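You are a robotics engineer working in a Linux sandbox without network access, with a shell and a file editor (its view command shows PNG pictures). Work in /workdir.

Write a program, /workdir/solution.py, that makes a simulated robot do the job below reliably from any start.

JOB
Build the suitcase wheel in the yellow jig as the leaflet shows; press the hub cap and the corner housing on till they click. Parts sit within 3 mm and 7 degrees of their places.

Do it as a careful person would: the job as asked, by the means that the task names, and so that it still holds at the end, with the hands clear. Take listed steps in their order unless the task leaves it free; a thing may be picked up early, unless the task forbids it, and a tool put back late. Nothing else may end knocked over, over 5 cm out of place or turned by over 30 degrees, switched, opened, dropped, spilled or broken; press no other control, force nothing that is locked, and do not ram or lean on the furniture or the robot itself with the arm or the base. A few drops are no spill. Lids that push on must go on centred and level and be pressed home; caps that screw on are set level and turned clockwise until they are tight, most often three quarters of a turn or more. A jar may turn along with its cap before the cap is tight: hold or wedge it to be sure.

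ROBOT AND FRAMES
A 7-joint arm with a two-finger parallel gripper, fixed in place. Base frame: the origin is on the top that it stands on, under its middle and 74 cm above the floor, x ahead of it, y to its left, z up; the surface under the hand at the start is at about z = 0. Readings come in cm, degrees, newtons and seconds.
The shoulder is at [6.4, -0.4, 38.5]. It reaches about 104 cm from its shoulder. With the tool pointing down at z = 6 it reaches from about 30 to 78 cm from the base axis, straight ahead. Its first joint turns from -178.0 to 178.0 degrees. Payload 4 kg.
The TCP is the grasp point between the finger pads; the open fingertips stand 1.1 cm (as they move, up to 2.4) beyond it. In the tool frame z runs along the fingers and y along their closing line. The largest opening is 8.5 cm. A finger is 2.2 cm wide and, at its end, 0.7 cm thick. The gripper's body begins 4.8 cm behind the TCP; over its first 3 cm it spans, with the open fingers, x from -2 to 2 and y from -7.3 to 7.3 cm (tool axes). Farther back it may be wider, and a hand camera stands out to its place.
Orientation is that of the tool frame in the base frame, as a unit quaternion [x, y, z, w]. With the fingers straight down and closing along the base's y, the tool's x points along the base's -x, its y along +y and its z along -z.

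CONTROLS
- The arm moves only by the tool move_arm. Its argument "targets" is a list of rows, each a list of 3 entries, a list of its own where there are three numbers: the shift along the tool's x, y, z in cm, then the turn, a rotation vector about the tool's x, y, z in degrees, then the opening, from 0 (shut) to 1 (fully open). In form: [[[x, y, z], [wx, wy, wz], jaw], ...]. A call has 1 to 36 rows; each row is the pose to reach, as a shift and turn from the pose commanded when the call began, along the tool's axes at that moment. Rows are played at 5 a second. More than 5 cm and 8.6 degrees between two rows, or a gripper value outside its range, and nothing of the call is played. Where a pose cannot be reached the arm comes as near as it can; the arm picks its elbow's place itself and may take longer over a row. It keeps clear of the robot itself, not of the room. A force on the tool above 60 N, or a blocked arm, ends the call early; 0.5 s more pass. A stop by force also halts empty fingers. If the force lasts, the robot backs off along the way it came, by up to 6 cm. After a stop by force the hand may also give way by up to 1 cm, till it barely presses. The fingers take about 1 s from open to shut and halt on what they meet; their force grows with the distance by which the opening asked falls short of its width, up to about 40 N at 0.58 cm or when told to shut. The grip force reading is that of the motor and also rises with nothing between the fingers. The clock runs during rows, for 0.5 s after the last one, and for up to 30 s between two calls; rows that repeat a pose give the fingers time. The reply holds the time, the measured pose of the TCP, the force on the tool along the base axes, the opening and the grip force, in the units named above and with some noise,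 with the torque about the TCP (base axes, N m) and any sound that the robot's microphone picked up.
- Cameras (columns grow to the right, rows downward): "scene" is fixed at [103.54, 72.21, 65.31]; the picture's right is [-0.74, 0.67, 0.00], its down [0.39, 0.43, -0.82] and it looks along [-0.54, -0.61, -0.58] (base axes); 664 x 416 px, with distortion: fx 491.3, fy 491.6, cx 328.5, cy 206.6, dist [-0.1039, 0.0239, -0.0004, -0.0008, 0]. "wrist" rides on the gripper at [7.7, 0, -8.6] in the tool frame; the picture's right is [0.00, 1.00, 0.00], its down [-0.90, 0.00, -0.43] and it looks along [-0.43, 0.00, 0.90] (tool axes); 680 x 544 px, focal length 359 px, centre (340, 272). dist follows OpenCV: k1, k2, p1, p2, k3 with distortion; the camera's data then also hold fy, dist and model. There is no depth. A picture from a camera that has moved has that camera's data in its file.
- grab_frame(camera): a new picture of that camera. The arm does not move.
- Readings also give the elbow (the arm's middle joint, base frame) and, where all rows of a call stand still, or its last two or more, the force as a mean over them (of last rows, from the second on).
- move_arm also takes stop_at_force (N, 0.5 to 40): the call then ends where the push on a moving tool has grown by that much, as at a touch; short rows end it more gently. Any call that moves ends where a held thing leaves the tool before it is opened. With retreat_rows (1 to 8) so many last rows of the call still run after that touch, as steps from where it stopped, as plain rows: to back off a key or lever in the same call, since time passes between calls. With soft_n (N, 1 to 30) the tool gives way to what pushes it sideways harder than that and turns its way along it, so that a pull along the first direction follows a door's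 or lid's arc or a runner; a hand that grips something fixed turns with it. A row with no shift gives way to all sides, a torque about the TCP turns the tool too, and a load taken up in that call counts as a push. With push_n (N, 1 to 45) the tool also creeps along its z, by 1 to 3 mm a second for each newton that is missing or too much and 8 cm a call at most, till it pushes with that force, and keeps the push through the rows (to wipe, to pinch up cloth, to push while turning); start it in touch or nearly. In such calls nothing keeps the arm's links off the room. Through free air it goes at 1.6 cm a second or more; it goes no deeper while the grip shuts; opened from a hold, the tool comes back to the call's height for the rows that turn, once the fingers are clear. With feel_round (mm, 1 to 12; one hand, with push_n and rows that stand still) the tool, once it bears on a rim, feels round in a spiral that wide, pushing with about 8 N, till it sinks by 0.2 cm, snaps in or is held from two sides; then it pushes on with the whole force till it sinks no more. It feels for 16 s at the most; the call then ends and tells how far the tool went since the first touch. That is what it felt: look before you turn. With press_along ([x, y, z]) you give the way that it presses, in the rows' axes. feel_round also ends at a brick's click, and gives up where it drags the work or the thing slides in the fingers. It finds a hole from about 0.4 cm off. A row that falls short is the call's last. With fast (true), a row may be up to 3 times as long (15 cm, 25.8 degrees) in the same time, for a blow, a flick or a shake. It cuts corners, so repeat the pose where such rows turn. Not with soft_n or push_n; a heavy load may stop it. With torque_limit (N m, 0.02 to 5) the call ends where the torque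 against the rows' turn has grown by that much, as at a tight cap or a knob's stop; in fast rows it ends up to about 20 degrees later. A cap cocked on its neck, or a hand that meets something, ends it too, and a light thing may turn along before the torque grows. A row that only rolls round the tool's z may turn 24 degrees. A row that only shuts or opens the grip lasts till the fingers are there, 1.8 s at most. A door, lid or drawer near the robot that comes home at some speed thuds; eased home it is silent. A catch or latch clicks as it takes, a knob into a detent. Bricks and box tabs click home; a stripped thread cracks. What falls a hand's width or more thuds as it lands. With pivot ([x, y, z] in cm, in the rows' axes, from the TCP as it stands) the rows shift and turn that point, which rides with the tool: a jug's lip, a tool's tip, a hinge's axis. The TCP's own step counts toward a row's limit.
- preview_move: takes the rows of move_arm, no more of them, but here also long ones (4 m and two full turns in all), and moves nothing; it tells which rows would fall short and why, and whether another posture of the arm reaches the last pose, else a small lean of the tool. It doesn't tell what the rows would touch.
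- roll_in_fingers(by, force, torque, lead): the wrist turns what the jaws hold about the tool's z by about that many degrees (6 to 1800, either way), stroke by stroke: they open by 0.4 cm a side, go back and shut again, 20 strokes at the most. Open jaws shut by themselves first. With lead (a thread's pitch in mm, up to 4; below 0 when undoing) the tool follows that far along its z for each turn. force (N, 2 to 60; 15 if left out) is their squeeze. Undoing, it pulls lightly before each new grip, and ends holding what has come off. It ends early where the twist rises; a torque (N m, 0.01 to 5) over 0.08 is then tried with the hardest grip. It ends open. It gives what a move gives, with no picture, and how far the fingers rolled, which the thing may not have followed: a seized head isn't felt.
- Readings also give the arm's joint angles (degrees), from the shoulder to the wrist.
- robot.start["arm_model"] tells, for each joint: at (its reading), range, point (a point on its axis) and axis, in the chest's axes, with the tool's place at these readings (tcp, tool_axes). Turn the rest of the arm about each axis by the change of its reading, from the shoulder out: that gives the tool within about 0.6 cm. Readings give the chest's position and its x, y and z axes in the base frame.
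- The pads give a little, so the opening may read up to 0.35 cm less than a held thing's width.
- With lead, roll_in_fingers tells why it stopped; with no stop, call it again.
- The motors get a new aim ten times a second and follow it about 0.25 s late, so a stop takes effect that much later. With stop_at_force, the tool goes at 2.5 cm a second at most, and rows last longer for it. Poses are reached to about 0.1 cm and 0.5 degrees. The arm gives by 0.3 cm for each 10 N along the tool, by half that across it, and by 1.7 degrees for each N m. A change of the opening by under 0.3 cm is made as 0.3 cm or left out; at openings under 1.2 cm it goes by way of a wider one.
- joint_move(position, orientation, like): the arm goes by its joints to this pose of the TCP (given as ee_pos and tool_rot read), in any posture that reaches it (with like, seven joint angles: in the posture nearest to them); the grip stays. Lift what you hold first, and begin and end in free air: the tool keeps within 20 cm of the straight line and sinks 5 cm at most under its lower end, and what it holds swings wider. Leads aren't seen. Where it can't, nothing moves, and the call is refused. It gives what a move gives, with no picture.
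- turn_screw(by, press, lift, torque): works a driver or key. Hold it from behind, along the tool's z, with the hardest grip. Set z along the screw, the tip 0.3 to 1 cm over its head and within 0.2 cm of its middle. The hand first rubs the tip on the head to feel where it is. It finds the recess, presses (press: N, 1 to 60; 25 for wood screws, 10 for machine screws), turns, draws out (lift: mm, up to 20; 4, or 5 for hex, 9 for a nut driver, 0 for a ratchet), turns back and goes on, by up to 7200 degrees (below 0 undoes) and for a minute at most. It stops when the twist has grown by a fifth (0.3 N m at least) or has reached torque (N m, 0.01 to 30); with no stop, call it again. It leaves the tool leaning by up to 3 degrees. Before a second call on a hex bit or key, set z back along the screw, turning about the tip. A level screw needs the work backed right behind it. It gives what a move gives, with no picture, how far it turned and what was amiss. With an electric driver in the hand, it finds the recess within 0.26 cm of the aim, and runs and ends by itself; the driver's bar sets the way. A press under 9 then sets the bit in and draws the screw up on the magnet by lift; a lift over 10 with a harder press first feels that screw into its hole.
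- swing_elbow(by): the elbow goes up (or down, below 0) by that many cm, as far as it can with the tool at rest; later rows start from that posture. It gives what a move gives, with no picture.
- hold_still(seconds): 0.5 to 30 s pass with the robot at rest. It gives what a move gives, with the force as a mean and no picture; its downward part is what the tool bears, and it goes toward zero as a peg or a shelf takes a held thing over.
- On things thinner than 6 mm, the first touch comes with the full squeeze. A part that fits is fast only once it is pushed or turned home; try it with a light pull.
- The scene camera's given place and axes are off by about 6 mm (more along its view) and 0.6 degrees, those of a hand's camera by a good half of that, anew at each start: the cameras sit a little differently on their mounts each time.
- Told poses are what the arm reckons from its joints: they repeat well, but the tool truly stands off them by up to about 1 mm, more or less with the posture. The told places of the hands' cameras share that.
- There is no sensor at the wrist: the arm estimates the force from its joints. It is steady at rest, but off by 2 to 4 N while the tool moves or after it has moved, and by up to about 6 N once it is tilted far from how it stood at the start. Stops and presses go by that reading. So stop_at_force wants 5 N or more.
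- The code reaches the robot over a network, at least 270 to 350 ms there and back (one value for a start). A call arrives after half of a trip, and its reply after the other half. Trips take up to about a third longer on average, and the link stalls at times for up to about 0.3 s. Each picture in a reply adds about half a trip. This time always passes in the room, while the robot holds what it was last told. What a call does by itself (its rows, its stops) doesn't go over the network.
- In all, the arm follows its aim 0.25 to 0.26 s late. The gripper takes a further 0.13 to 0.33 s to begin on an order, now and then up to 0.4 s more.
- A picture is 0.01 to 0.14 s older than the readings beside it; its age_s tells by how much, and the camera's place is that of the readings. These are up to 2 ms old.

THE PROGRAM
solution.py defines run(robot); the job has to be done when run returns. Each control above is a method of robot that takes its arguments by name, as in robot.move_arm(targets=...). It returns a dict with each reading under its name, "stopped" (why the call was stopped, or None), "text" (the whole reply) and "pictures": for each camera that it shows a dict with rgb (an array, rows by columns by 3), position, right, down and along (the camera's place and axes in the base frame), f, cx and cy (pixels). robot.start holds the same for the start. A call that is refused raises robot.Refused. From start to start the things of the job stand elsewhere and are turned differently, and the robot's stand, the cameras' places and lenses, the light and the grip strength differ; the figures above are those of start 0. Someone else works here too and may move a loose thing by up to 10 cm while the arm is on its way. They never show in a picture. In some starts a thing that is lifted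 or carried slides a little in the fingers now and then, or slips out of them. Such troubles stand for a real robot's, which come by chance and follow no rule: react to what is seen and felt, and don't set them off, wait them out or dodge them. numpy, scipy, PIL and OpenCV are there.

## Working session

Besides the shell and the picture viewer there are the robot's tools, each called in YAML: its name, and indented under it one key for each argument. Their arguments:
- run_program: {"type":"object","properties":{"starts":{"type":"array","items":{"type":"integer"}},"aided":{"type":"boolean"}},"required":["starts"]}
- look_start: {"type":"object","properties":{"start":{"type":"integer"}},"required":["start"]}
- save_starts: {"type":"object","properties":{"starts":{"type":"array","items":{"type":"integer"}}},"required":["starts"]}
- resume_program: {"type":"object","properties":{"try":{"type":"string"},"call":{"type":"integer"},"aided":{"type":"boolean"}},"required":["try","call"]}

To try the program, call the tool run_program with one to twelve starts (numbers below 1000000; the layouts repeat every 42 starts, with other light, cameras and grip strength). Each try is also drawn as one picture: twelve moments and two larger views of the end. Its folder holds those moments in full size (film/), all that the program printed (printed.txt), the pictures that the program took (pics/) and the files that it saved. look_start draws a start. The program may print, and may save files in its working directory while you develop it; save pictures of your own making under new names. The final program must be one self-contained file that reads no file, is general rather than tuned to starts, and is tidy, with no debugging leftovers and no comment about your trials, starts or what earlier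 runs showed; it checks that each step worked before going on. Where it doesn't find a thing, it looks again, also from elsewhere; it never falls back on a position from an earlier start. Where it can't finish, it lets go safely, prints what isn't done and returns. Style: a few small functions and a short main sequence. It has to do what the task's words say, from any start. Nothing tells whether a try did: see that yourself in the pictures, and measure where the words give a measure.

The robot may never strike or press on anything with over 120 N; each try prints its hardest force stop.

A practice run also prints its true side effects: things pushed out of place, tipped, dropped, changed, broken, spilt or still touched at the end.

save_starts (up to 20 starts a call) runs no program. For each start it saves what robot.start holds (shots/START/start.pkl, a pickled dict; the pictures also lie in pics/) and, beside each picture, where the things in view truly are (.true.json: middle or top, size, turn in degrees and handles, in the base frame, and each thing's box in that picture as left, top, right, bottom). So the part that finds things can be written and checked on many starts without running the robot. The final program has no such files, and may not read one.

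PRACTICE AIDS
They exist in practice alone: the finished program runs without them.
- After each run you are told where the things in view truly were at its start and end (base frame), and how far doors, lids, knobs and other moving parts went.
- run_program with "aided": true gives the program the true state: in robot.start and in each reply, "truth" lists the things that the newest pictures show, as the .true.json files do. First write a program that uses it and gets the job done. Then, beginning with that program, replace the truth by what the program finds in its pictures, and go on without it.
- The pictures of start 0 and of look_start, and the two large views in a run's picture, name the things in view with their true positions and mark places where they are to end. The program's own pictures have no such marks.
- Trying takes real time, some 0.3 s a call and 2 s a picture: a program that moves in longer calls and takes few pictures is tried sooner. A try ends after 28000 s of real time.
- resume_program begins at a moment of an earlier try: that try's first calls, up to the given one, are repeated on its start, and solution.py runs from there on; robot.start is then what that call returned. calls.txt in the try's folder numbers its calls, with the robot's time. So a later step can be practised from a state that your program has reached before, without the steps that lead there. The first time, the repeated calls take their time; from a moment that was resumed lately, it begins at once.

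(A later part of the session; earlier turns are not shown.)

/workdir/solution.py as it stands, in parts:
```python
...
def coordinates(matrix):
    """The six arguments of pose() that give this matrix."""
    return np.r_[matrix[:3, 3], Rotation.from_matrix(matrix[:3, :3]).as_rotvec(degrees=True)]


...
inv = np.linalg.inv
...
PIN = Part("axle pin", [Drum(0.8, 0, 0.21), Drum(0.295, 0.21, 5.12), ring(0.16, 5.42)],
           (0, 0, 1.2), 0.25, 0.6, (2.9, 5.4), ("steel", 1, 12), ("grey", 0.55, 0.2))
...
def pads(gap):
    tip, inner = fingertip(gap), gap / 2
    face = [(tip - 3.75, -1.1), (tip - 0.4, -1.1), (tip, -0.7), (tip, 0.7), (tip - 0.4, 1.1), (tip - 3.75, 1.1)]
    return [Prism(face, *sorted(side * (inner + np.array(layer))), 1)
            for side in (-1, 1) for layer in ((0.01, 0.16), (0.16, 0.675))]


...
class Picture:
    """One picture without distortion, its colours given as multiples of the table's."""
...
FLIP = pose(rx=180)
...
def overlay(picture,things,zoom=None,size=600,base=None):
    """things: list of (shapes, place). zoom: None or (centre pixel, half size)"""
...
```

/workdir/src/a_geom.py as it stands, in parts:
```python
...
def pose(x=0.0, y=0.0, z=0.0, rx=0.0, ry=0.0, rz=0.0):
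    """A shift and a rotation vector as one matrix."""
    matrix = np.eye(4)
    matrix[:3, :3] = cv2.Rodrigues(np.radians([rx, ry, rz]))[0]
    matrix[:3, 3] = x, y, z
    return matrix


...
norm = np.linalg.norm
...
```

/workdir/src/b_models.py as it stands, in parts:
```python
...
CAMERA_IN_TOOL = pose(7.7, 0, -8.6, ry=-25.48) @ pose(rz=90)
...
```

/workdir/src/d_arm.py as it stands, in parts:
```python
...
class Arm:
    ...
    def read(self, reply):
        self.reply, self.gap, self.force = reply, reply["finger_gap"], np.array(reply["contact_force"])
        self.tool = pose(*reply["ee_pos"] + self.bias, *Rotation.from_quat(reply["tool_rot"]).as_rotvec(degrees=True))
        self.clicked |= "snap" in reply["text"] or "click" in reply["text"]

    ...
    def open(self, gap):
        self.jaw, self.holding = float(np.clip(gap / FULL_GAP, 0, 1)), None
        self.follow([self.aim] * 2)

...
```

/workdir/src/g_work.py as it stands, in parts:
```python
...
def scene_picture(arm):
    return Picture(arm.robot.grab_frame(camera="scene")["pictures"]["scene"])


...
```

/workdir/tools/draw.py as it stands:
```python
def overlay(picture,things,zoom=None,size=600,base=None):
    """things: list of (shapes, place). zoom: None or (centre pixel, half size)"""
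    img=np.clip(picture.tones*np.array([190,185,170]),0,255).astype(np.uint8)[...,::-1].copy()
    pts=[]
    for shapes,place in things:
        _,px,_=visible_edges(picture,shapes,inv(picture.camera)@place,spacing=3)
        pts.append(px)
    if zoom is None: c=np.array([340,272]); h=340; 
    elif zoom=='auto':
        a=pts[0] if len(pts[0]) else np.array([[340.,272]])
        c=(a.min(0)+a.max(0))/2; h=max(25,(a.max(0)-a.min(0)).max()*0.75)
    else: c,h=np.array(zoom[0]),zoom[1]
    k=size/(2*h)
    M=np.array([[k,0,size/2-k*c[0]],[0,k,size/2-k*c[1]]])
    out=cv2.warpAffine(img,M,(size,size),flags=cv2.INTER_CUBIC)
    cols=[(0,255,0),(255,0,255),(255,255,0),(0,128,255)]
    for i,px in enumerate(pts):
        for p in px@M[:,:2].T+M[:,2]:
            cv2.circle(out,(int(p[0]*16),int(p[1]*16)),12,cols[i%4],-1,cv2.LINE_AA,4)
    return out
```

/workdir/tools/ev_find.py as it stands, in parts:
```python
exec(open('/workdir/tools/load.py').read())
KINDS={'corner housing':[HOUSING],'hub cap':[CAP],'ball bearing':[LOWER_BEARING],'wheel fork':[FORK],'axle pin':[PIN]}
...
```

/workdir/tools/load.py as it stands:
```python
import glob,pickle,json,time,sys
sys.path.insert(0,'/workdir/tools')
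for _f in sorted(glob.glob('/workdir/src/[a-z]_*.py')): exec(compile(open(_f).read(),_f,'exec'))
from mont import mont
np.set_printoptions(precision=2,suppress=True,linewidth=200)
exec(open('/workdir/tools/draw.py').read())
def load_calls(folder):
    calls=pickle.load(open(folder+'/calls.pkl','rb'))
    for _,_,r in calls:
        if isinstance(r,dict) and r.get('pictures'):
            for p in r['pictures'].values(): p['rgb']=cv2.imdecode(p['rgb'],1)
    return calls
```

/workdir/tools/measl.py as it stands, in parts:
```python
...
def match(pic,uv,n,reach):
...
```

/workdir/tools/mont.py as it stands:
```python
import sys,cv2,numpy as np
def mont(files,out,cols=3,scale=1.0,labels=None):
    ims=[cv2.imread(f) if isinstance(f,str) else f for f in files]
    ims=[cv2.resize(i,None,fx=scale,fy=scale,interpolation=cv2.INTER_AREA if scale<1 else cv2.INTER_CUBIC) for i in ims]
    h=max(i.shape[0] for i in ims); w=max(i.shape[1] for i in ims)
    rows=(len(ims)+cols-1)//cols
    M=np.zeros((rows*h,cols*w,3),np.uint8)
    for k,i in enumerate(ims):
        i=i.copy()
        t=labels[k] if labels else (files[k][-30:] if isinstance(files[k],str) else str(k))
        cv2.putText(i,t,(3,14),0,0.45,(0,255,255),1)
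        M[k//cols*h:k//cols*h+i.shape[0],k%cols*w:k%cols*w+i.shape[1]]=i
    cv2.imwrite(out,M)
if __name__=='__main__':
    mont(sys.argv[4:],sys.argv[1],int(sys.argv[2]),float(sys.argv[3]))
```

View /workdir/runs/018_start10/film.png

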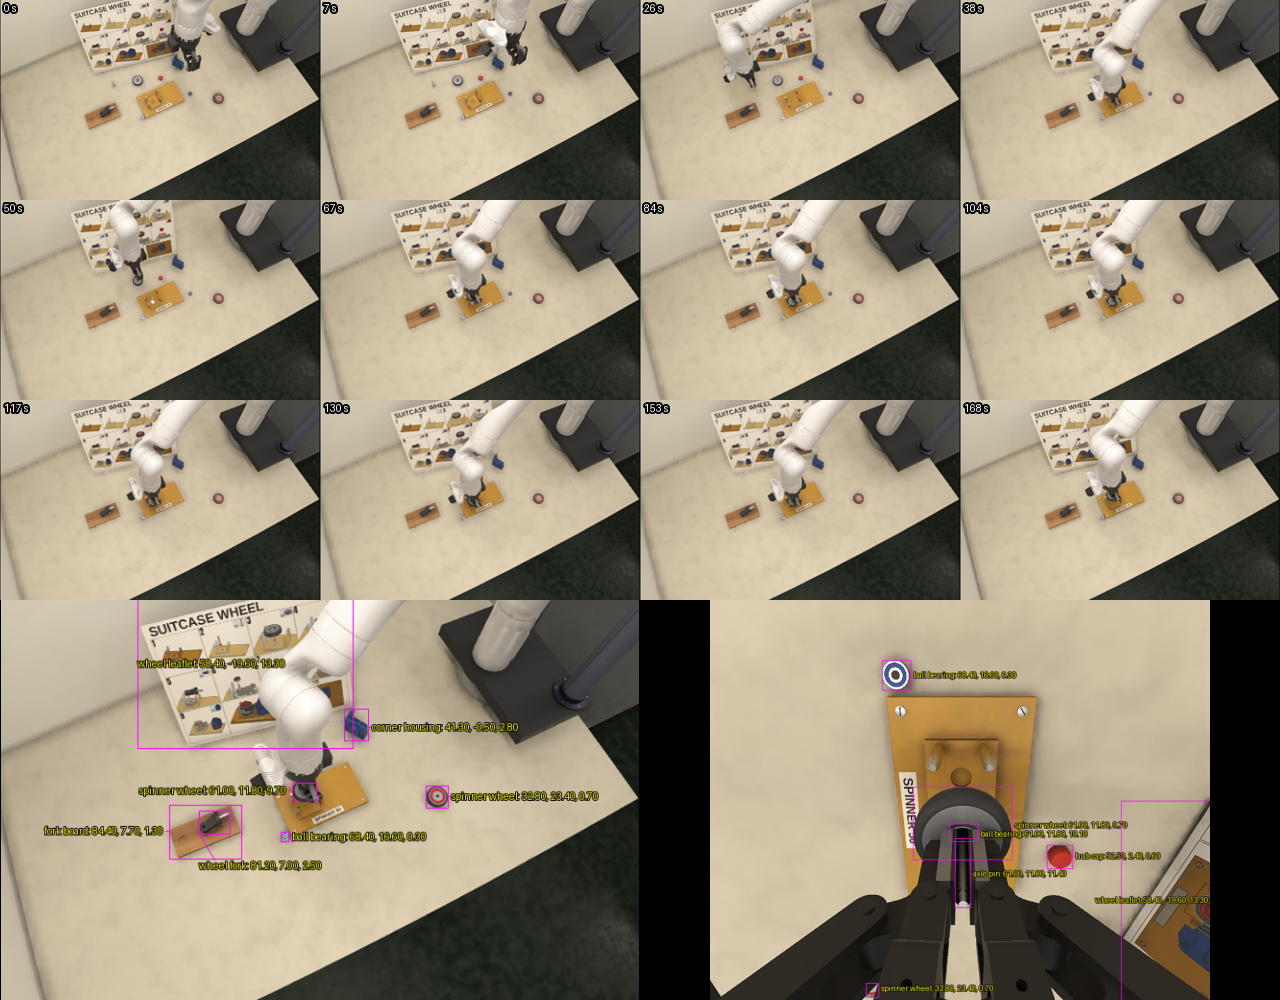

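```bash
cd /workdir; python3 tools/show.py runs/017_start7 0 40 -a | cut -c1-200 | head -70
```

```text
#1 move n=3 t=1.4 p=[57.02, -10.25, 35.47] F=[0.5, -1.9, 0.2] gap=8.52 el=72 q7=-146   err=[-1, 1, 5] 0.1
#2 move n=25 t=7.3 p=[57.06, -10.32, 35.45] F=[-0.6, -1.9, 0.1] gap=8.52 el=74 q7=4   err=[3, -6, 2] 0.1
#4 move n=9 t=11.2 p=[59.66, 20.76, 35.46] F=[-0.9, -2.6, -0.4] gap=8.52 el=76 q7=-1   err=[3, 3, 1] 0.3
#6 move n=8 t=15.5 p=[44.48, 15.55, 35.42] F=[0.1, -1.6, -1.3] gap=8.52 el=80 q7=-1   err=[-2, 4, -3] 0.1
   notice wheel[42.3 14.8]0.81; cap[47.7 41.8]0.64; bearing[50.5 30.7]0.66; bearing[54.6 29.7]0.65; wheel[69.9 12.9]0.77; pin[63.3 10.5]0.37
   grip axle pin at [63.3 10.5 -0.4] polar [58.25 10.38  4.97 -0.    0.   -0.38]
#8 move n=2 t=18.9 p=[44.51, 15.43, 35.41] F=[-0.1, -1.4, -1.4] gap=2.57 el=80 q7=-0   err=[2, -9, -3] 0.1
#9 move n=12 t=22.2 p=[63.11, 10.56, 11.42] F=[0.3, -1.9, 0.4] gap=2.57 el=63 q7=2   err=[0, -3, 0] 0.3
   notice wheel[42.3 14.8]0.81; cap[47.7 41.8]0.64; bearing[50.4 30.8]0.67; bearing[54.5 29.8]0.61; wheel[69.9 12.9]0.64
   measure axle pin [63.14 10.54 -0.47] d [-0.16  0.05 -0.07] tilt [ 0.28 -0.07] m 0.59
   grip axle pin at [63.14 10.54 -0.47] polar [58.12 10.44  4.9   0.12  0.26 -0.44]
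#11 move n=12 t=26.6 p=[62.97, 10.6, 5.94] F=[0.9, -1.7, 0.8] gap=2.57 el=60 q7=2 {'stop_at_force': 8}  err=[-1, -3, 2] 0.1
   measure axle pin [63.17 10.54 -0.41] d [0.04 0.   0.06] tilt [ 0.43 -0.13] m 0.61
#13 move n=6 t=29.3 p=[63.01, 10.58, 5.32] F=[0.9, -1.3, 0.8] gap=2.57 el=59 q7=2 {'stop_at_force': 6}  err=[-2, -4, -5] 0.2
#14 move n=2 t=31.2 p=[63.01, 10.59, 5.4] F=[1.0, -1.5, 0.2] gap=0.59 el=59 q7=2   err=[-1, -2, 4] 0.2
   track axle pin [0.05 0.03 6.22] d [-0.52  1.13  0.  ] [0.05 0.03 0.82] m 0.37
#16 move n=5 t=33.8 p=[63.01, 10.6, 7.35] F=[1.4, -1.7, -2.4] gap=0.59 el=60 q7=2   err=[-1, 0, -2] 0.2
   seat tool yaw in jig -180 [ 59.    21.72   7.02   0.57   0.73 -21.73]
#17 move n=10 t=36.7 p=[60.61, 21.91, 14.13] F=[0.6, -2.3, 0.6] gap=0.59 el=64 q7=-17   err=[-1, -2, -1] 0.4
   track axle pin [0.31 0.   5.63] d [-0.03  2.39  0.  ] [ 0.26 -0.03 -0.59] m 0.48
   jig [60.71 21.87 -0.47] yaw -180.00 [ 0.1  -0.05] m 0.75
#19 move n=6 t=39.5 p=[60.6, 21.96, 7.72] F=[1.1, -1.2, 0.9] gap=0.59 el=59 q7=-16   err=[2, 6, -1] 0.2
   track axle pin [0.35 0.   5.55] d [-0.1  -0.24  0.  ] [ 0.04  0.   -0.08] m 0.50
   jig [60.69 21.89 -0.46] yaw 179.98 [ 0.09 -0.13] m 0.69
#21 move n=2 t=41.5 p=[60.52, 21.94, 7.63] F=[1.5, -0.6, 1.0] gap=0.59 el=59 q7=-16   err=[3, 3, -4] 0.3
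   track axle pin [0.38 0.   5.48] d [-0.04 -0.04 -0.  ] [ 0.03 -0.   -0.07] m 0.50
   jig [60.7  21.89 -0.46] yaw 179.97 [ 0.13 -0.05] m 0.71
#23 move n=2 t=43.5 p=[60.52, 21.94, 7.63] F=[1.5, -0.6, 1.0] gap=0.59 el=59 q7=-16   err=[6, 3, 3] 0.3
   track axle pin [0.39 0.   5.44] d [-0.05 -0.37  0.  ] [ 0.01  0.   -0.04] m 0.51
   jig [60.7  21.89 -0.46] yaw 179.96 [ 0.13 -0.08] m 0.69
#25 move n=2 t=45.6 p=[60.41, 21.94, 7.54] F=[2.4, -0.7, 0.9] gap=0.59 el=59 q7=-16   err=[0, 4, -2] 0.3
   track axle pin [0.42 0.   5.4 ] d [-0.03 -0.23 -0.  ] [ 0.02 -0.   -0.04] m 0.53
   jig [60.7  21.9  -0.45] yaw 179.98 [ 0.11 -0.14] m 0.71
#27 move n=2 t=47.6 p=[60.29, 21.91, 7.55] F=[2.3, -1.1, 0.9] gap=0.59 el=60 q7=-16   err=[-7, 1, 2] 0.3
#28 move n=9 t=50.1 p=[60.38, 21.91, 6.83] F=[2.1, -1.5, 3.2] gap=0.59 el=59 q7=-16 {'stop_at_force': 7} stopped in row 8: touch err=[2, 1, 75] 0.3
ENDED AT axle pin [-0.03  0.01  0.25] stroke 0.25 aside (0, 0)
#29 move n=2 t=51.8 p=[60.38, 21.91, 6.83] F=[2.1, -1.5, 3.0] gap=1.48 el=59 q7=-16   err=[0, 0, 0] 0.0
#30 move n=6 t=53.8 p=[60.37, 21.89, 13.81] F=[0.2, 0.0, 0.2] gap=1.48 el=63 q7=-16   err=[-1, -2, -2] 0.1
   jig [60.65 21.87 -0.48] yaw -179.97 [ 0.18 -0.14] m 0.73
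   measure axle pin [60.67 21.87  0.9 ] d [0.02 0.   0.18] tilt [ 0.2 -0.1] m 0.24
RESTS AT [-0.02 -0.01  0.18] 0.24 lean 0.0
   jig [60.65 21.86 -0.47] yaw -179.97 [ 0.19 -0.1 ] m 0.71
   measure axle pin [60.62 21.86  0.82] d [-0.04 -0.    0.09] tilt [ 0.25 -0.04] m 0.23
RESTS AT [0.04 0.   0.09] 0.23 lean 0.1
Traceback (most recent call last):
  File "solution.py", line 1127, in run
    _run(rec)
    ~~~~^^^^^
  File "solution.py", line 989, in run
    install(arm, bench, part)
    ~~~~~~~^^^^^^^^^^^^^^^^^^
  File "solution.py", line 980, in install
    raise Trouble("it does not sit in its place")
<run_path>.Trouble: it does not sit in its place
```

View /workdir/runs/017_start7/ov0.jpg

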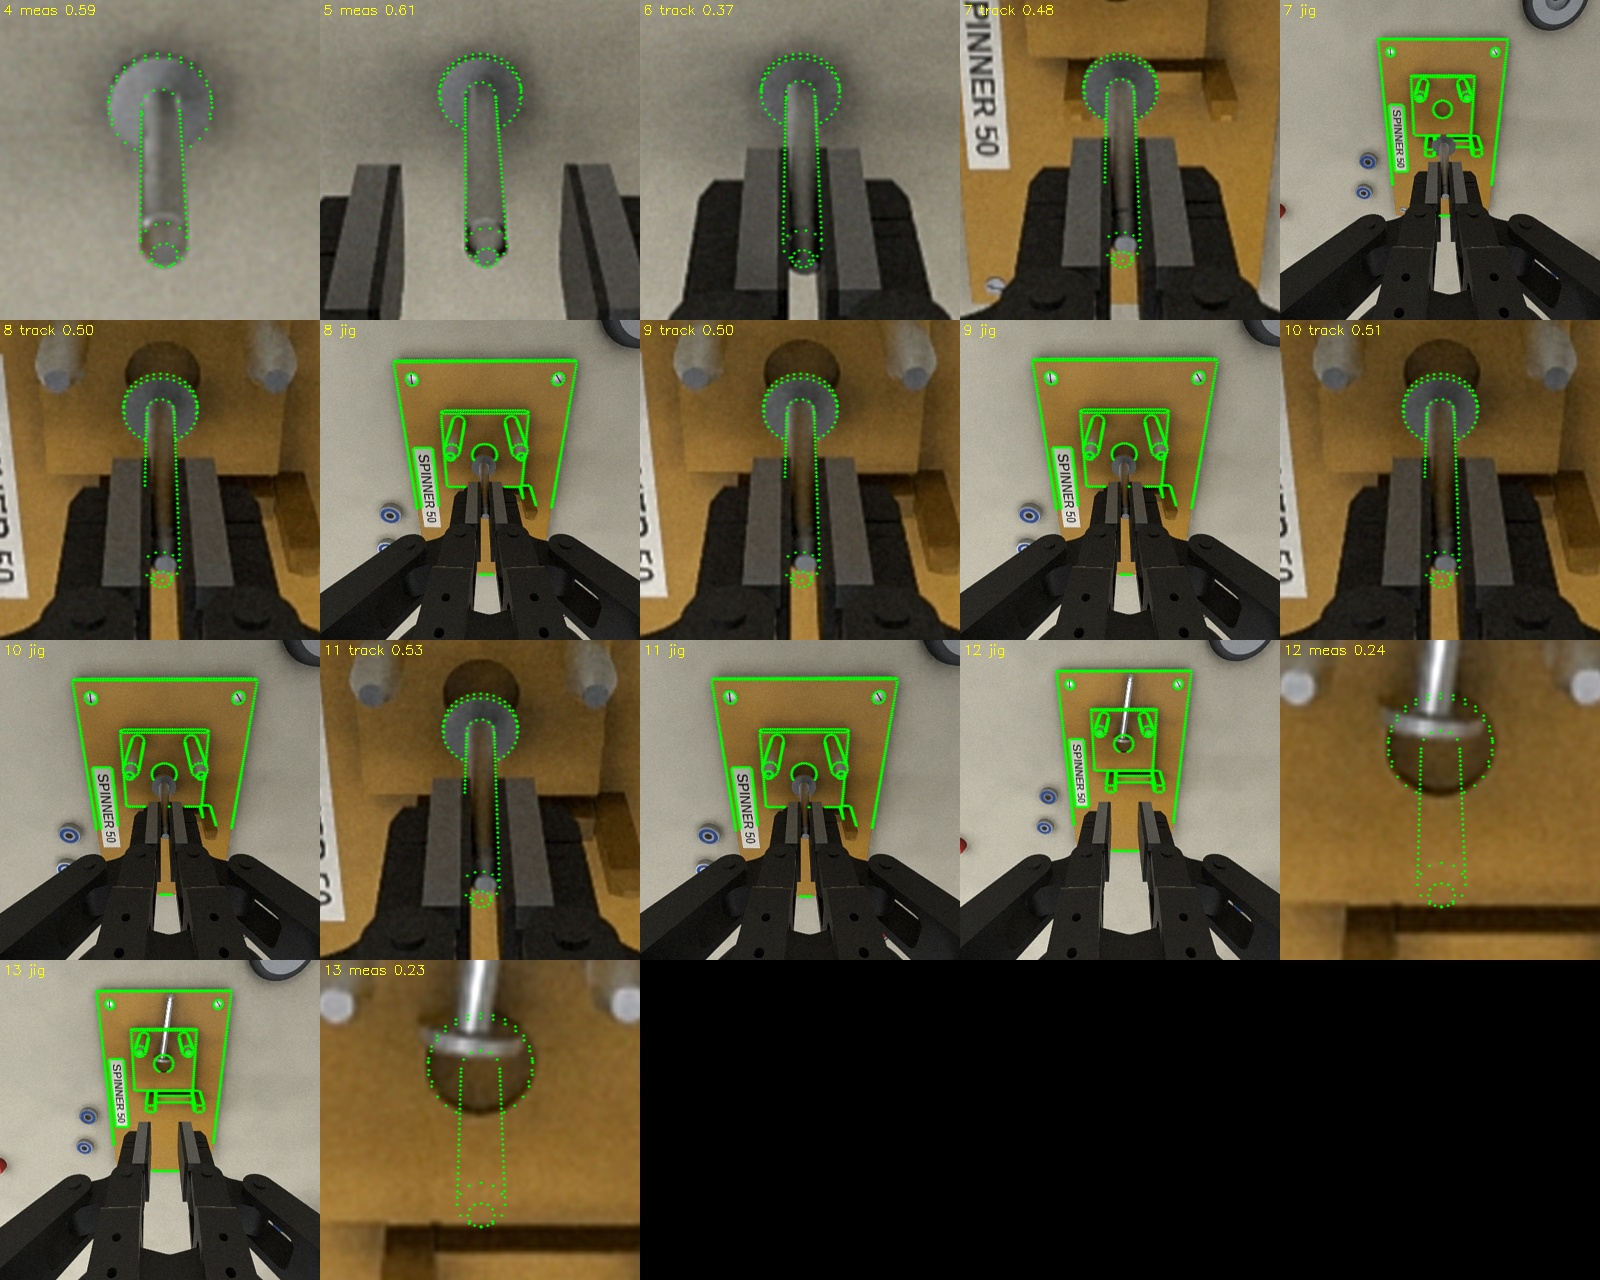

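```bash
cd /workdir; cat > /tmp/p7.py <<'E'
exec(open('/workdir/tools/load.py').read())
calls=load_calls('runs/017_start7')
pics=[c[2]['pictures']['wrist'] for c in calls if c[0]=='grab_frame' and 'wrist' in c[2]['pictures']]
tiles=[]
for i in (3,4,5,6,9):
    im=pics[i]['rgb'][230:450,290:390,::-1]
    im=cv2.resize(im,None,fx=3.5,fy=3.5,interpolation=cv2.INTER_CUBIC)
    im=(255*(im/255.)**0.7).astype(np.uint8)
    for v in range(240,450,20): cv2.putText(im,str(v),(2,int((v-230)*3.5)),0,0.4,(0,255,255),1)
    tiles.append(im)
cv2.imwrite('/tmp/a.png',np.hstack(tiles))
E
python3 /tmp/p7.py
```

```text
(no output)
```

View /tmp/a.png

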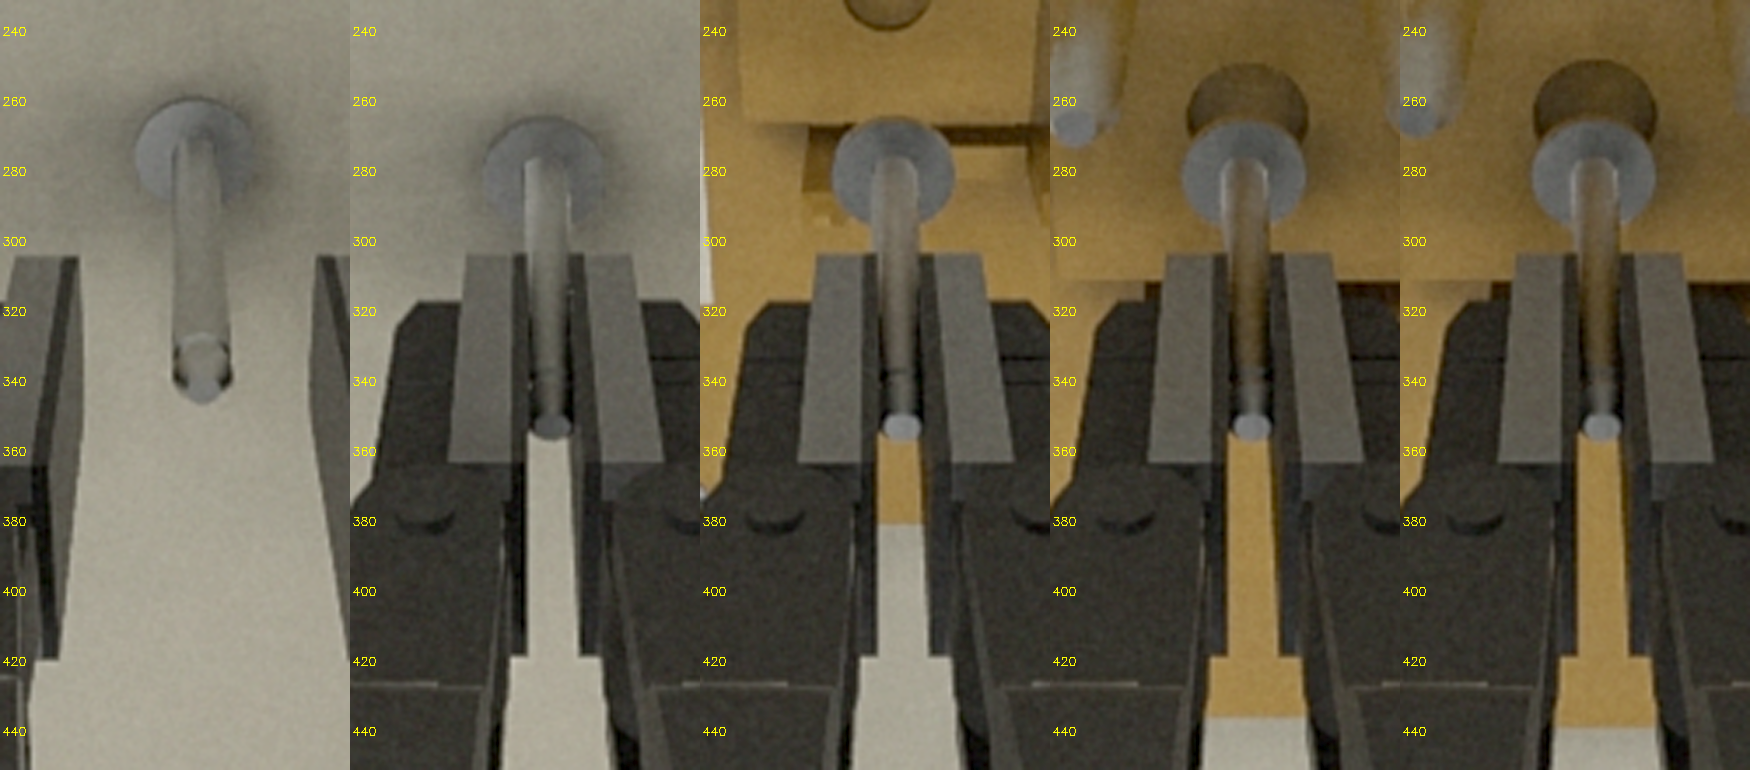

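```bash
cd /workdir; cat > tools/replay.py <<'E'
# replay a recorded run through a given solution file and capture the arguments of chosen functions
import pickle,cv2,numpy as np,copy
class Fake:
    class Refused(Exception): pass
    class End(BaseException): pass
    def __init__(s,calls): s.calls=calls; s.start=calls[0][2]; s.i=0
    def __getattr__(s,name):
        def call(**kw):
            s.i+=1
            if s.i>=len(s.calls) or s.calls[s.i][0]!=name: raise Fake.End()
            return s.calls[s.i][2]
        return call
def capture(folder,names,limit=None):
    calls=load_calls(folder)
    ns={'__name__':'x'}; exec(compile(open(folder+'/solution.py').read(),'sol','exec'),ns)
    ns['_STATE']['live']=False; ns['_tile']=lambda *a,**k:None; ns['print']=lambda *a,**k:None
    got=[]
    for n in names:
        def mk(n,inner):
            def f(*a,**k):
                before=[copy.copy(x) if type(x).__name__ in('Arm','Picture','Bench') else x for x in a]
                r=inner(*a,**k); got.append((n,before,r,fake.i))
                if limit and len(got)>=limit: raise Fake.End()
                return r
            return f
        ns[n]=mk(n,ns[n])
    fake=Fake(calls)
    try: ns['run'](fake)
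    except Fake.End: pass
    return got,ns
E
cat > /tmp/p7.py <<'E'
exec(open('/workdir/tools/load.py').read()); exec(open('/workdir/tools/replay.py').read())
got,ns=capture('runs/017_start7',['track','measure'],5)
tiles=[]
for n,a,r,i in got:
    if n=='track':
        arm,pic,part,held=a
        print(i,coordinates(held@FLIP),coordinates(r[0]@FLIP),r[1],coordinates(arm.mount))
        p=Picture(pic.data,pic.table,arm.mount); p.screens=[(pads(arm.gap),p.tool)]
        for h in (held,r[0]): tiles.append(overlay(p,[(PIN.shapes,p.tool@h),(pads(arm.gap),p.tool)],((345,315),65),500))
    else:
        pic=a[0]; print(i,coordinates(inv(pic.tool)@r[0]@FLIP))
cv2.imwrite('/tmp/a.png',np.hstack(tiles[:4]))
E
python3 /tmp/p7.py
```

```text
10 [ 0.27 -0.05 11.49  0.01 -0.08  9.87]
12 [ 0.46  0.01  5.92  0.09 -0.22  9.86]
15 [-0.  -0.   5.4  0.  -0.  10. ] [ 0.05  0.03  6.22 -0.42  1.18 10.  ] 0.37169442575734635 [-0.26  0.21 -0.82 -0.15  0.05  0.08]
18 [ 0.05  0.03  6.22 -0.42  1.18 10.  ] [ 0.31  0.    5.63 -0.25  3.56 10.02] 0.48018408570135573 [-0.26  0.21 -0.82 -0.15  0.05  0.08]
20 [ 0.31  0.    5.63 -0.25  3.56 10.02] [ 0.35  0.    5.55 -0.37  3.33 10.02] 0.497633601762809 [-0.26  0.21 -0.82 -0.15  0.05  0.08]
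```

View /tmp/a.png

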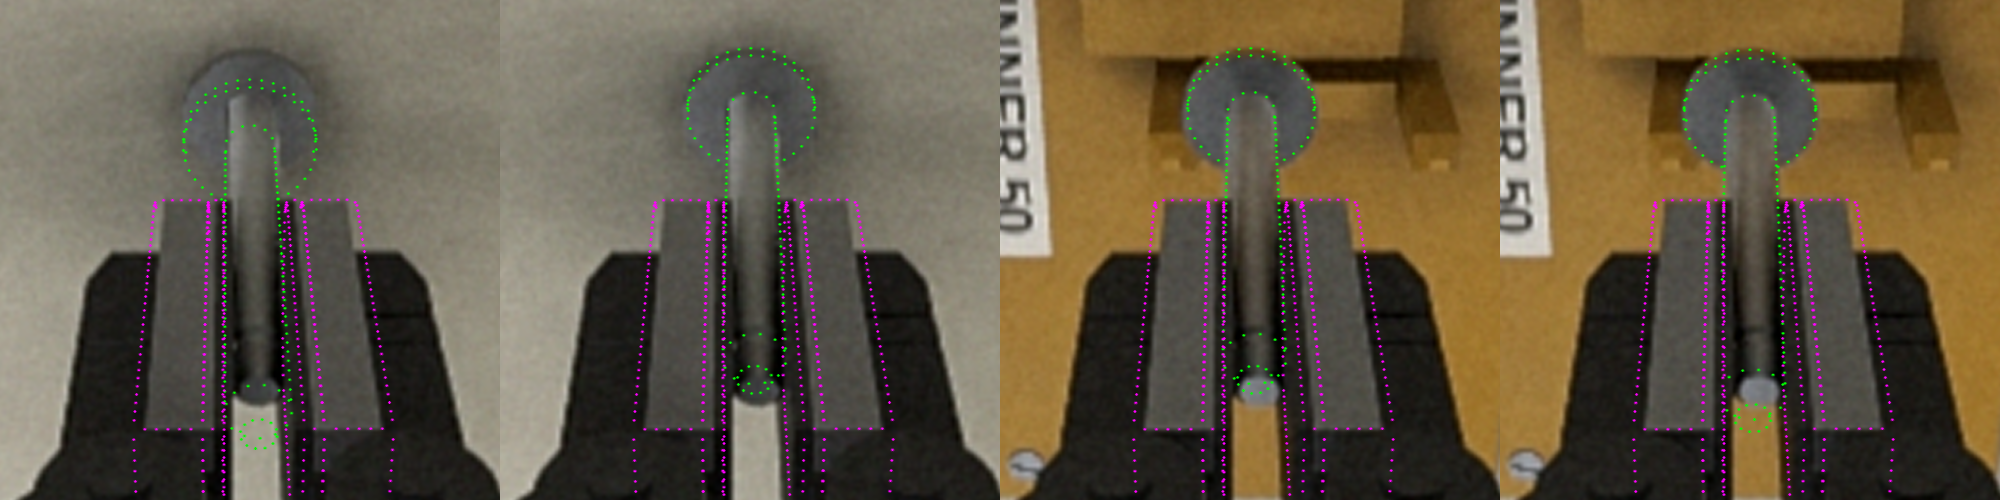

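```bash
cd /workdir; cat > /tmp/b.py <<'E'
exec(open('/workdir/tools/load.py').read())
import glob
for f in sorted(glob.glob('runs/01[78]_start*'))[:24]:
    calls=pickle.load(open(f+'/calls.pkl','rb'))
    last=None; rows=[]
    for n,kw,r in calls:
        if 'ee_pos' in r: last=r
        d=(r.get('pictures') or {}).get('wrist')
        if d is not None:
            told=np.eye(4); told[:3,:3]=Rotation.from_matrix(np.c_[d['right'],d['down'],d['along']]).as_matrix(); told[:3,3]=d['position']
            T=pose(*last['ee_pos'],*Rotation.from_quat(last['tool_rot']).as_rotvec(degrees=True))
            P=told@inv(CAMERA_IN_TOOL)
            rows.append(np.r_[coordinates(inv(T)@P),(P-T)[:3,3]])
    rows=np.array(rows)
    print(f[5:].ljust(12),'first',rows[0,:6],'| tool med',np.median(rows[1:,:6],0),'sd',rows[1:,:3].std(0),'| base first',rows[0,6:],'med',np.median(rows[1:,6:],0),'sd',rows[1:,6:].std(0))
E
python3 /tmp/b.py
```

```text
017_start0   first [ 0.04 -0.02 -0.02 -0.01  0.    0.09] | tool med [-0.08 -0.02 -0.01 -0.02 -0.05  0.09] sd [0.02 0.03 0.02] | base first [-0.04 -0.02  0.02] med [-0.09  0.    0.  ] sd [0.02 0.02 0.02]
017_start11  first [-0.03  0.07  0.03  0.01  0.11  0.01] | tool med [ 0.01 -0.07 -0.02  0.01 -0.1  -0.01] sd [0.03 0.03 0.02] | base first [ 0.03  0.07 -0.03] med [-0.    0.07  0.01] sd [0.02 0.02 0.02]
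017_start12  first [-0.07 -0.   -0.01  0.02  0.06 -0.04] | tool med [ 0.03  0.02 -0.   -0.07 -0.06 -0.02] sd [0.02 0.02 0.02] | base first [0.07 0.   0.01] med [ 0.04 -0.02  0.01] sd [0.02 0.02 0.02]
017_start14  first [ 0.03 -0.1  -0.   -0.05  0.04 -0.04] | tool med [-0.08  0.06 -0.    0.   -0.05 -0.02] sd [0.03 0.04 0.03] | base first [-0.03 -0.1   0.  ] med [-0.08 -0.07 -0.  ] sd [0.02 0.03 0.03]
017_start2   first [-0.1  -0.07 -0.01 -0.02 -0.03  0.  ] | tool med [ 0.06  0.07  0.02  0.02  0.06 -0.04] sd [0.03 0.03 0.02] | base first [ 0.1  -0.07  0.01] med [ 0.06 -0.07 -0.01] sd [0.02 0.02 0.02]
017_start21  first [-0.09 -0.03 -0.   -0.01  0.04 -0.02] | tool med [ 0.02  0.06  0.    0.05 -0.01  0.01] sd [0.03 0.03 0.02] | base first [ 0.09 -0.03  0.  ] med [ 0.06 -0.03 -0.  ] sd [0.02 0.02 0.02]
017_start25  first [-0.08  0.01  0.02 -0.11  0.01  0.04] | tool med [0.03 0.05 0.01 0.06 0.01 0.02] sd [0.02 0.03 0.03] | base first [ 0.08  0.01 -0.02] med [ 0.06 -0.01 -0.01] sd [0.02 0.03 0.03]
017_start3   first [-0.02  0.03  0.02  0.03 -0.01  0.05] | tool med [-0.01 -0.05 -0.01 -0.06 -0.04  0.02] sd [0.03 0.02 0.02] | base first [ 0.02  0.03 -0.02] med [-0.02  0.05  0.01] sd [0.02 0.02 0.02]
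017_start5   first [ 0.04 -0.03  0.01 -0.06  0.06  0.02] | tool med [-0.08  0.02 -0.01  0.05 -0.05 -0.  ] sd [0.02 0.03 0.03] | base first [-0.04 -0.03 -0.01] med [-0.07 -0.04  0.  ] sd [0.02 0.02 0.03]
017_start6   first [ 0.    0.04 -0.03  0.04 -0.04  0.05] | tool med [-0.01 -0.08 -0.   -0.03 -0.04  0.04] sd [0.03 0.02 0.02] | base first [-0.    0.04  0.03] med [-0.06  0.04 -0.  ] sd [0.02 0.02 0.02]
017_start7   first [-0.19 -0.09  0.42 -0.01 -0.04  0.07] | tool med [-0.22  0.09  0.41 -0.04  0.02  0.03] sd [0.02 0.01 0.02] | base first [ 0.19 -0.09 -0.42] med [-0.23 -0.1  -0.42] sd [0.06 0.03 0.04]
017_start9   first [ 0.03  0.07  0.03  0.08 -0.04 -0.03] | tool med [-0.07 -0.07  0.   -0.04 -0.   -0.04] sd [0.03 0.02 0.02] | base first [-0.03  0.07 -0.03] med [-0.07  0.06 -0.  ] sd [0.02 0.02 0.02]
018_start10  first [-0.11  0.03  0.01  0.01 -0.06 -0.06] | tool med [ 0.07  0.02  0.   -0.08 -0.04 -0.05] sd [0.02 0.03 0.02] | base first [ 0.11  0.03 -0.01] med [ 0.07 -0.02 -0.  ] sd [0.02 0.02 0.03]
018_start13  first [-0.02  0.08  0.01 -0.08 -0.03 -0.06] | tool med [-0.03 -0.07  0.    0.03  0.03 -0.02] sd [0.02 0.02 0.03] | base first [ 0.02  0.08 -0.01] med [-0.04  0.07 -0.  ] sd [0.02 0.02 0.03]
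018_start15  first [-0.06  0.08  0.01  0.04 -0.03  0.01] | tool med [ 0.05 -0.07  0.01 -0.01 -0.03 -0.01] sd [0.03 0.03 0.02] | base first [ 0.06  0.08 -0.01] med [ 0.03  0.08 -0.01] sd [0.02 0.02 0.02]
018_start16  first [-0.06 -0.01  0.02 -0.    0.09 -0.06] | tool med [ 0.04  0.02 -0.   -0.02 -0.07 -0.01] sd [0.02 0.02 0.02] | base first [ 0.06 -0.01 -0.02] med [ 0.05 -0.02  0.  ] sd [0.02 0.02 0.02]
018_start17  first [ 0.03  0.02  0.02 -0.07  0.01  0.05] | tool med [-0.07 -0.06 -0.01  0.04 -0.06  0.04] sd [0.03 0.02 0.03] | base first [-0.03  0.02 -0.02] med [-0.08  0.05  0.  ] sd [0.02 0.02 0.02]
018_start18  first [-0.05 -0.08  0.04 -0.01 -0.04  0.04] | tool med [0.02 0.07 0.   0.02 0.06 0.07] sd [0.03 0.03 0.02] | base first [ 0.05 -0.08 -0.04] med [ 0.03 -0.07 -0.  ] sd [0.02 0.02 0.02]
018_start19  first [ 0.07 -0.07  0.03 -0.   -0.   -0.08] | tool med [-0.09  0.07 -0.01 -0.08 -0.08 -0.05] sd [0.02 0.03 0.02] | base first [-0.07 -0.07 -0.03] med [-0.08 -0.09  0.01] sd [0.02 0.02 0.02]
018_start20  first [-0.09  0.08  0.02 -0.04  0.04  0.  ] | tool med [ 0.07 -0.04  0.    0.05 -0.02  0.03] sd [0.02 0.03 0.03] | base first [ 0.09  0.08 -0.02] med [ 0.07  0.05 -0.  ] sd [0.02 0.02 0.02]
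018_start22  first [ 0.02 -0.04  0.01 -0.11  0.04  0.01] | tool med [ 0.02  0.06 -0.01 -0.01 -0.13  0.04] sd [0.03 0.02 0.02] | base first [-0.02 -0.04 -0.01] med [-0.05 -0.04  0.01] sd [0.02 0.02 0.02]
018_start23  first [ 0.03  0.04  0.    0.02 -0.06 -0.06] | tool med [ 0.01 -0.06  0.   -0.04  0.   -0.05] sd [0.03 0.03 0.03] | base first [-0.03  0.04 -0.  ] med [-0.05  0.04 -0.  ] sd [0.02 0.02 0.03]
018_start24  first [-0.1   0.04  0.03 -0.02 -0.04  0.06] | tool med [ 0.05 -0.04 -0.01  0.04 -0.02  0.04] sd [0.03 0.02 0.02] | base first [ 0.1   0.04 -0.03] med [0.04 0.05 0.01] sd [0.03 0.02 0.02]
018_start8   first [ 0.06 -0.03  0.01 -0.   -0.05 -0.  ] | tool med [-0.1   0.03  0.    0.    0.01  0.02] sd [0.02 0.03 0.03] | base first [-0.06 -0.03 -0.01] med [-0.1  -0.05 -0.01] sd [0.02 0.02 0.03]
```

```bash
cd /workdir
cat > /tmp/t.py <<'E'
import re,glob,numpy as np
for f in sorted(glob.glob('/workdir/runs/01[78]_start*/log.txt')):
    k=0;prev=None
    for l in open(f):
        m=re.match(r'   track (.*?) \[(.*?)\] d \[(.*?)\] \[(.*?)\] m (\S+)',l)
        if m:
            k=k+1 if m.group(1)==prev else 0; prev=m.group(1)
            r=np.array(m.group(3).split(),float); d=np.array(m.group(4).split(),float)
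            if np.linalg.norm(d)>.2 or np.linalg.norm(r)>2 or float(m.group(5))<.4: print(f[14:-8],prev,k,'rot',r,'d',d,'m',m.group(5))
E
python3 /tmp/t.py | wc -l; python3 /tmp/t.py | head -70
```

```text
17
017_start14 corner housing 1 rot [0.02 2.15 0.16] d [-0.08  0.    0.08] m 0.38
017_start2 axle pin 0 rot [-0.19 -0.08 -0.  ] d [-0.    0.01  0.05] m 0.36
017_start21 axle pin 1 rot [-0.06 -0.37  0.  ] d [0.05 0.   0.86] m 0.62
017_start3 corner housing 2 rot [-0.04 -0.13  0.01] d [ 0.01 -0.   -0.01] m 0.38
017_start7 axle pin 0 rot [-0.52  1.13  0.  ] d [0.05 0.03 0.82] m 0.37
017_start7 axle pin 1 rot [-0.03  2.39  0.  ] d [ 0.26 -0.03 -0.59] m 0.48
017_start9 axle pin 1 rot [ 0.39  1.59 -0.  ] d [ 0.15  0.   -0.26] m 0.55
018_start13 corner housing 2 rot [-0.07 -0.13  0.  ] d [0.01 0.   0.  ] m 0.39
018_start17 axle pin 1 rot [-0.07 -0.51  0.02] d [-0.14 -0.01  0.23] m 0.42
018_start20 upper bearing 1 rot [-0.01 -0.23  0.  ] d [-0.06 -0.    0.27] m 0.69
018_start22 axle pin 0 rot [ 0.31  0.21 -0.  ] d [ 0.03 -0.03 -0.01] m 0.36
018_start22 axle pin 1 rot [ 0.47  0.83 -0.  ] d [ 0.15  0.01 -0.26] m 0.41
018_start22 corner housing 2 rot [-0.14 -0.   -0.03] d [ 0.01  0.   -0.01] m 0.35
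018_start24 axle pin 0 rot [-0.31 -0.27 -0.  ] d [-0.02 -0.01  0.04] m 0.35
018_start24 axle pin 1 rot [-0.36  0.76  0.  ] d [ 0.11  0.   -0.22] m 0.49
018_start8 axle pin 0 rot [ 0.15  0.37 -0.  ] d [-0.01  0.01  0.05] m 0.36
018_start8 corner housing 2 rot [-0.08  0.    0.  ] d [ 0.01  0.   -0.  ] m 0.38
```

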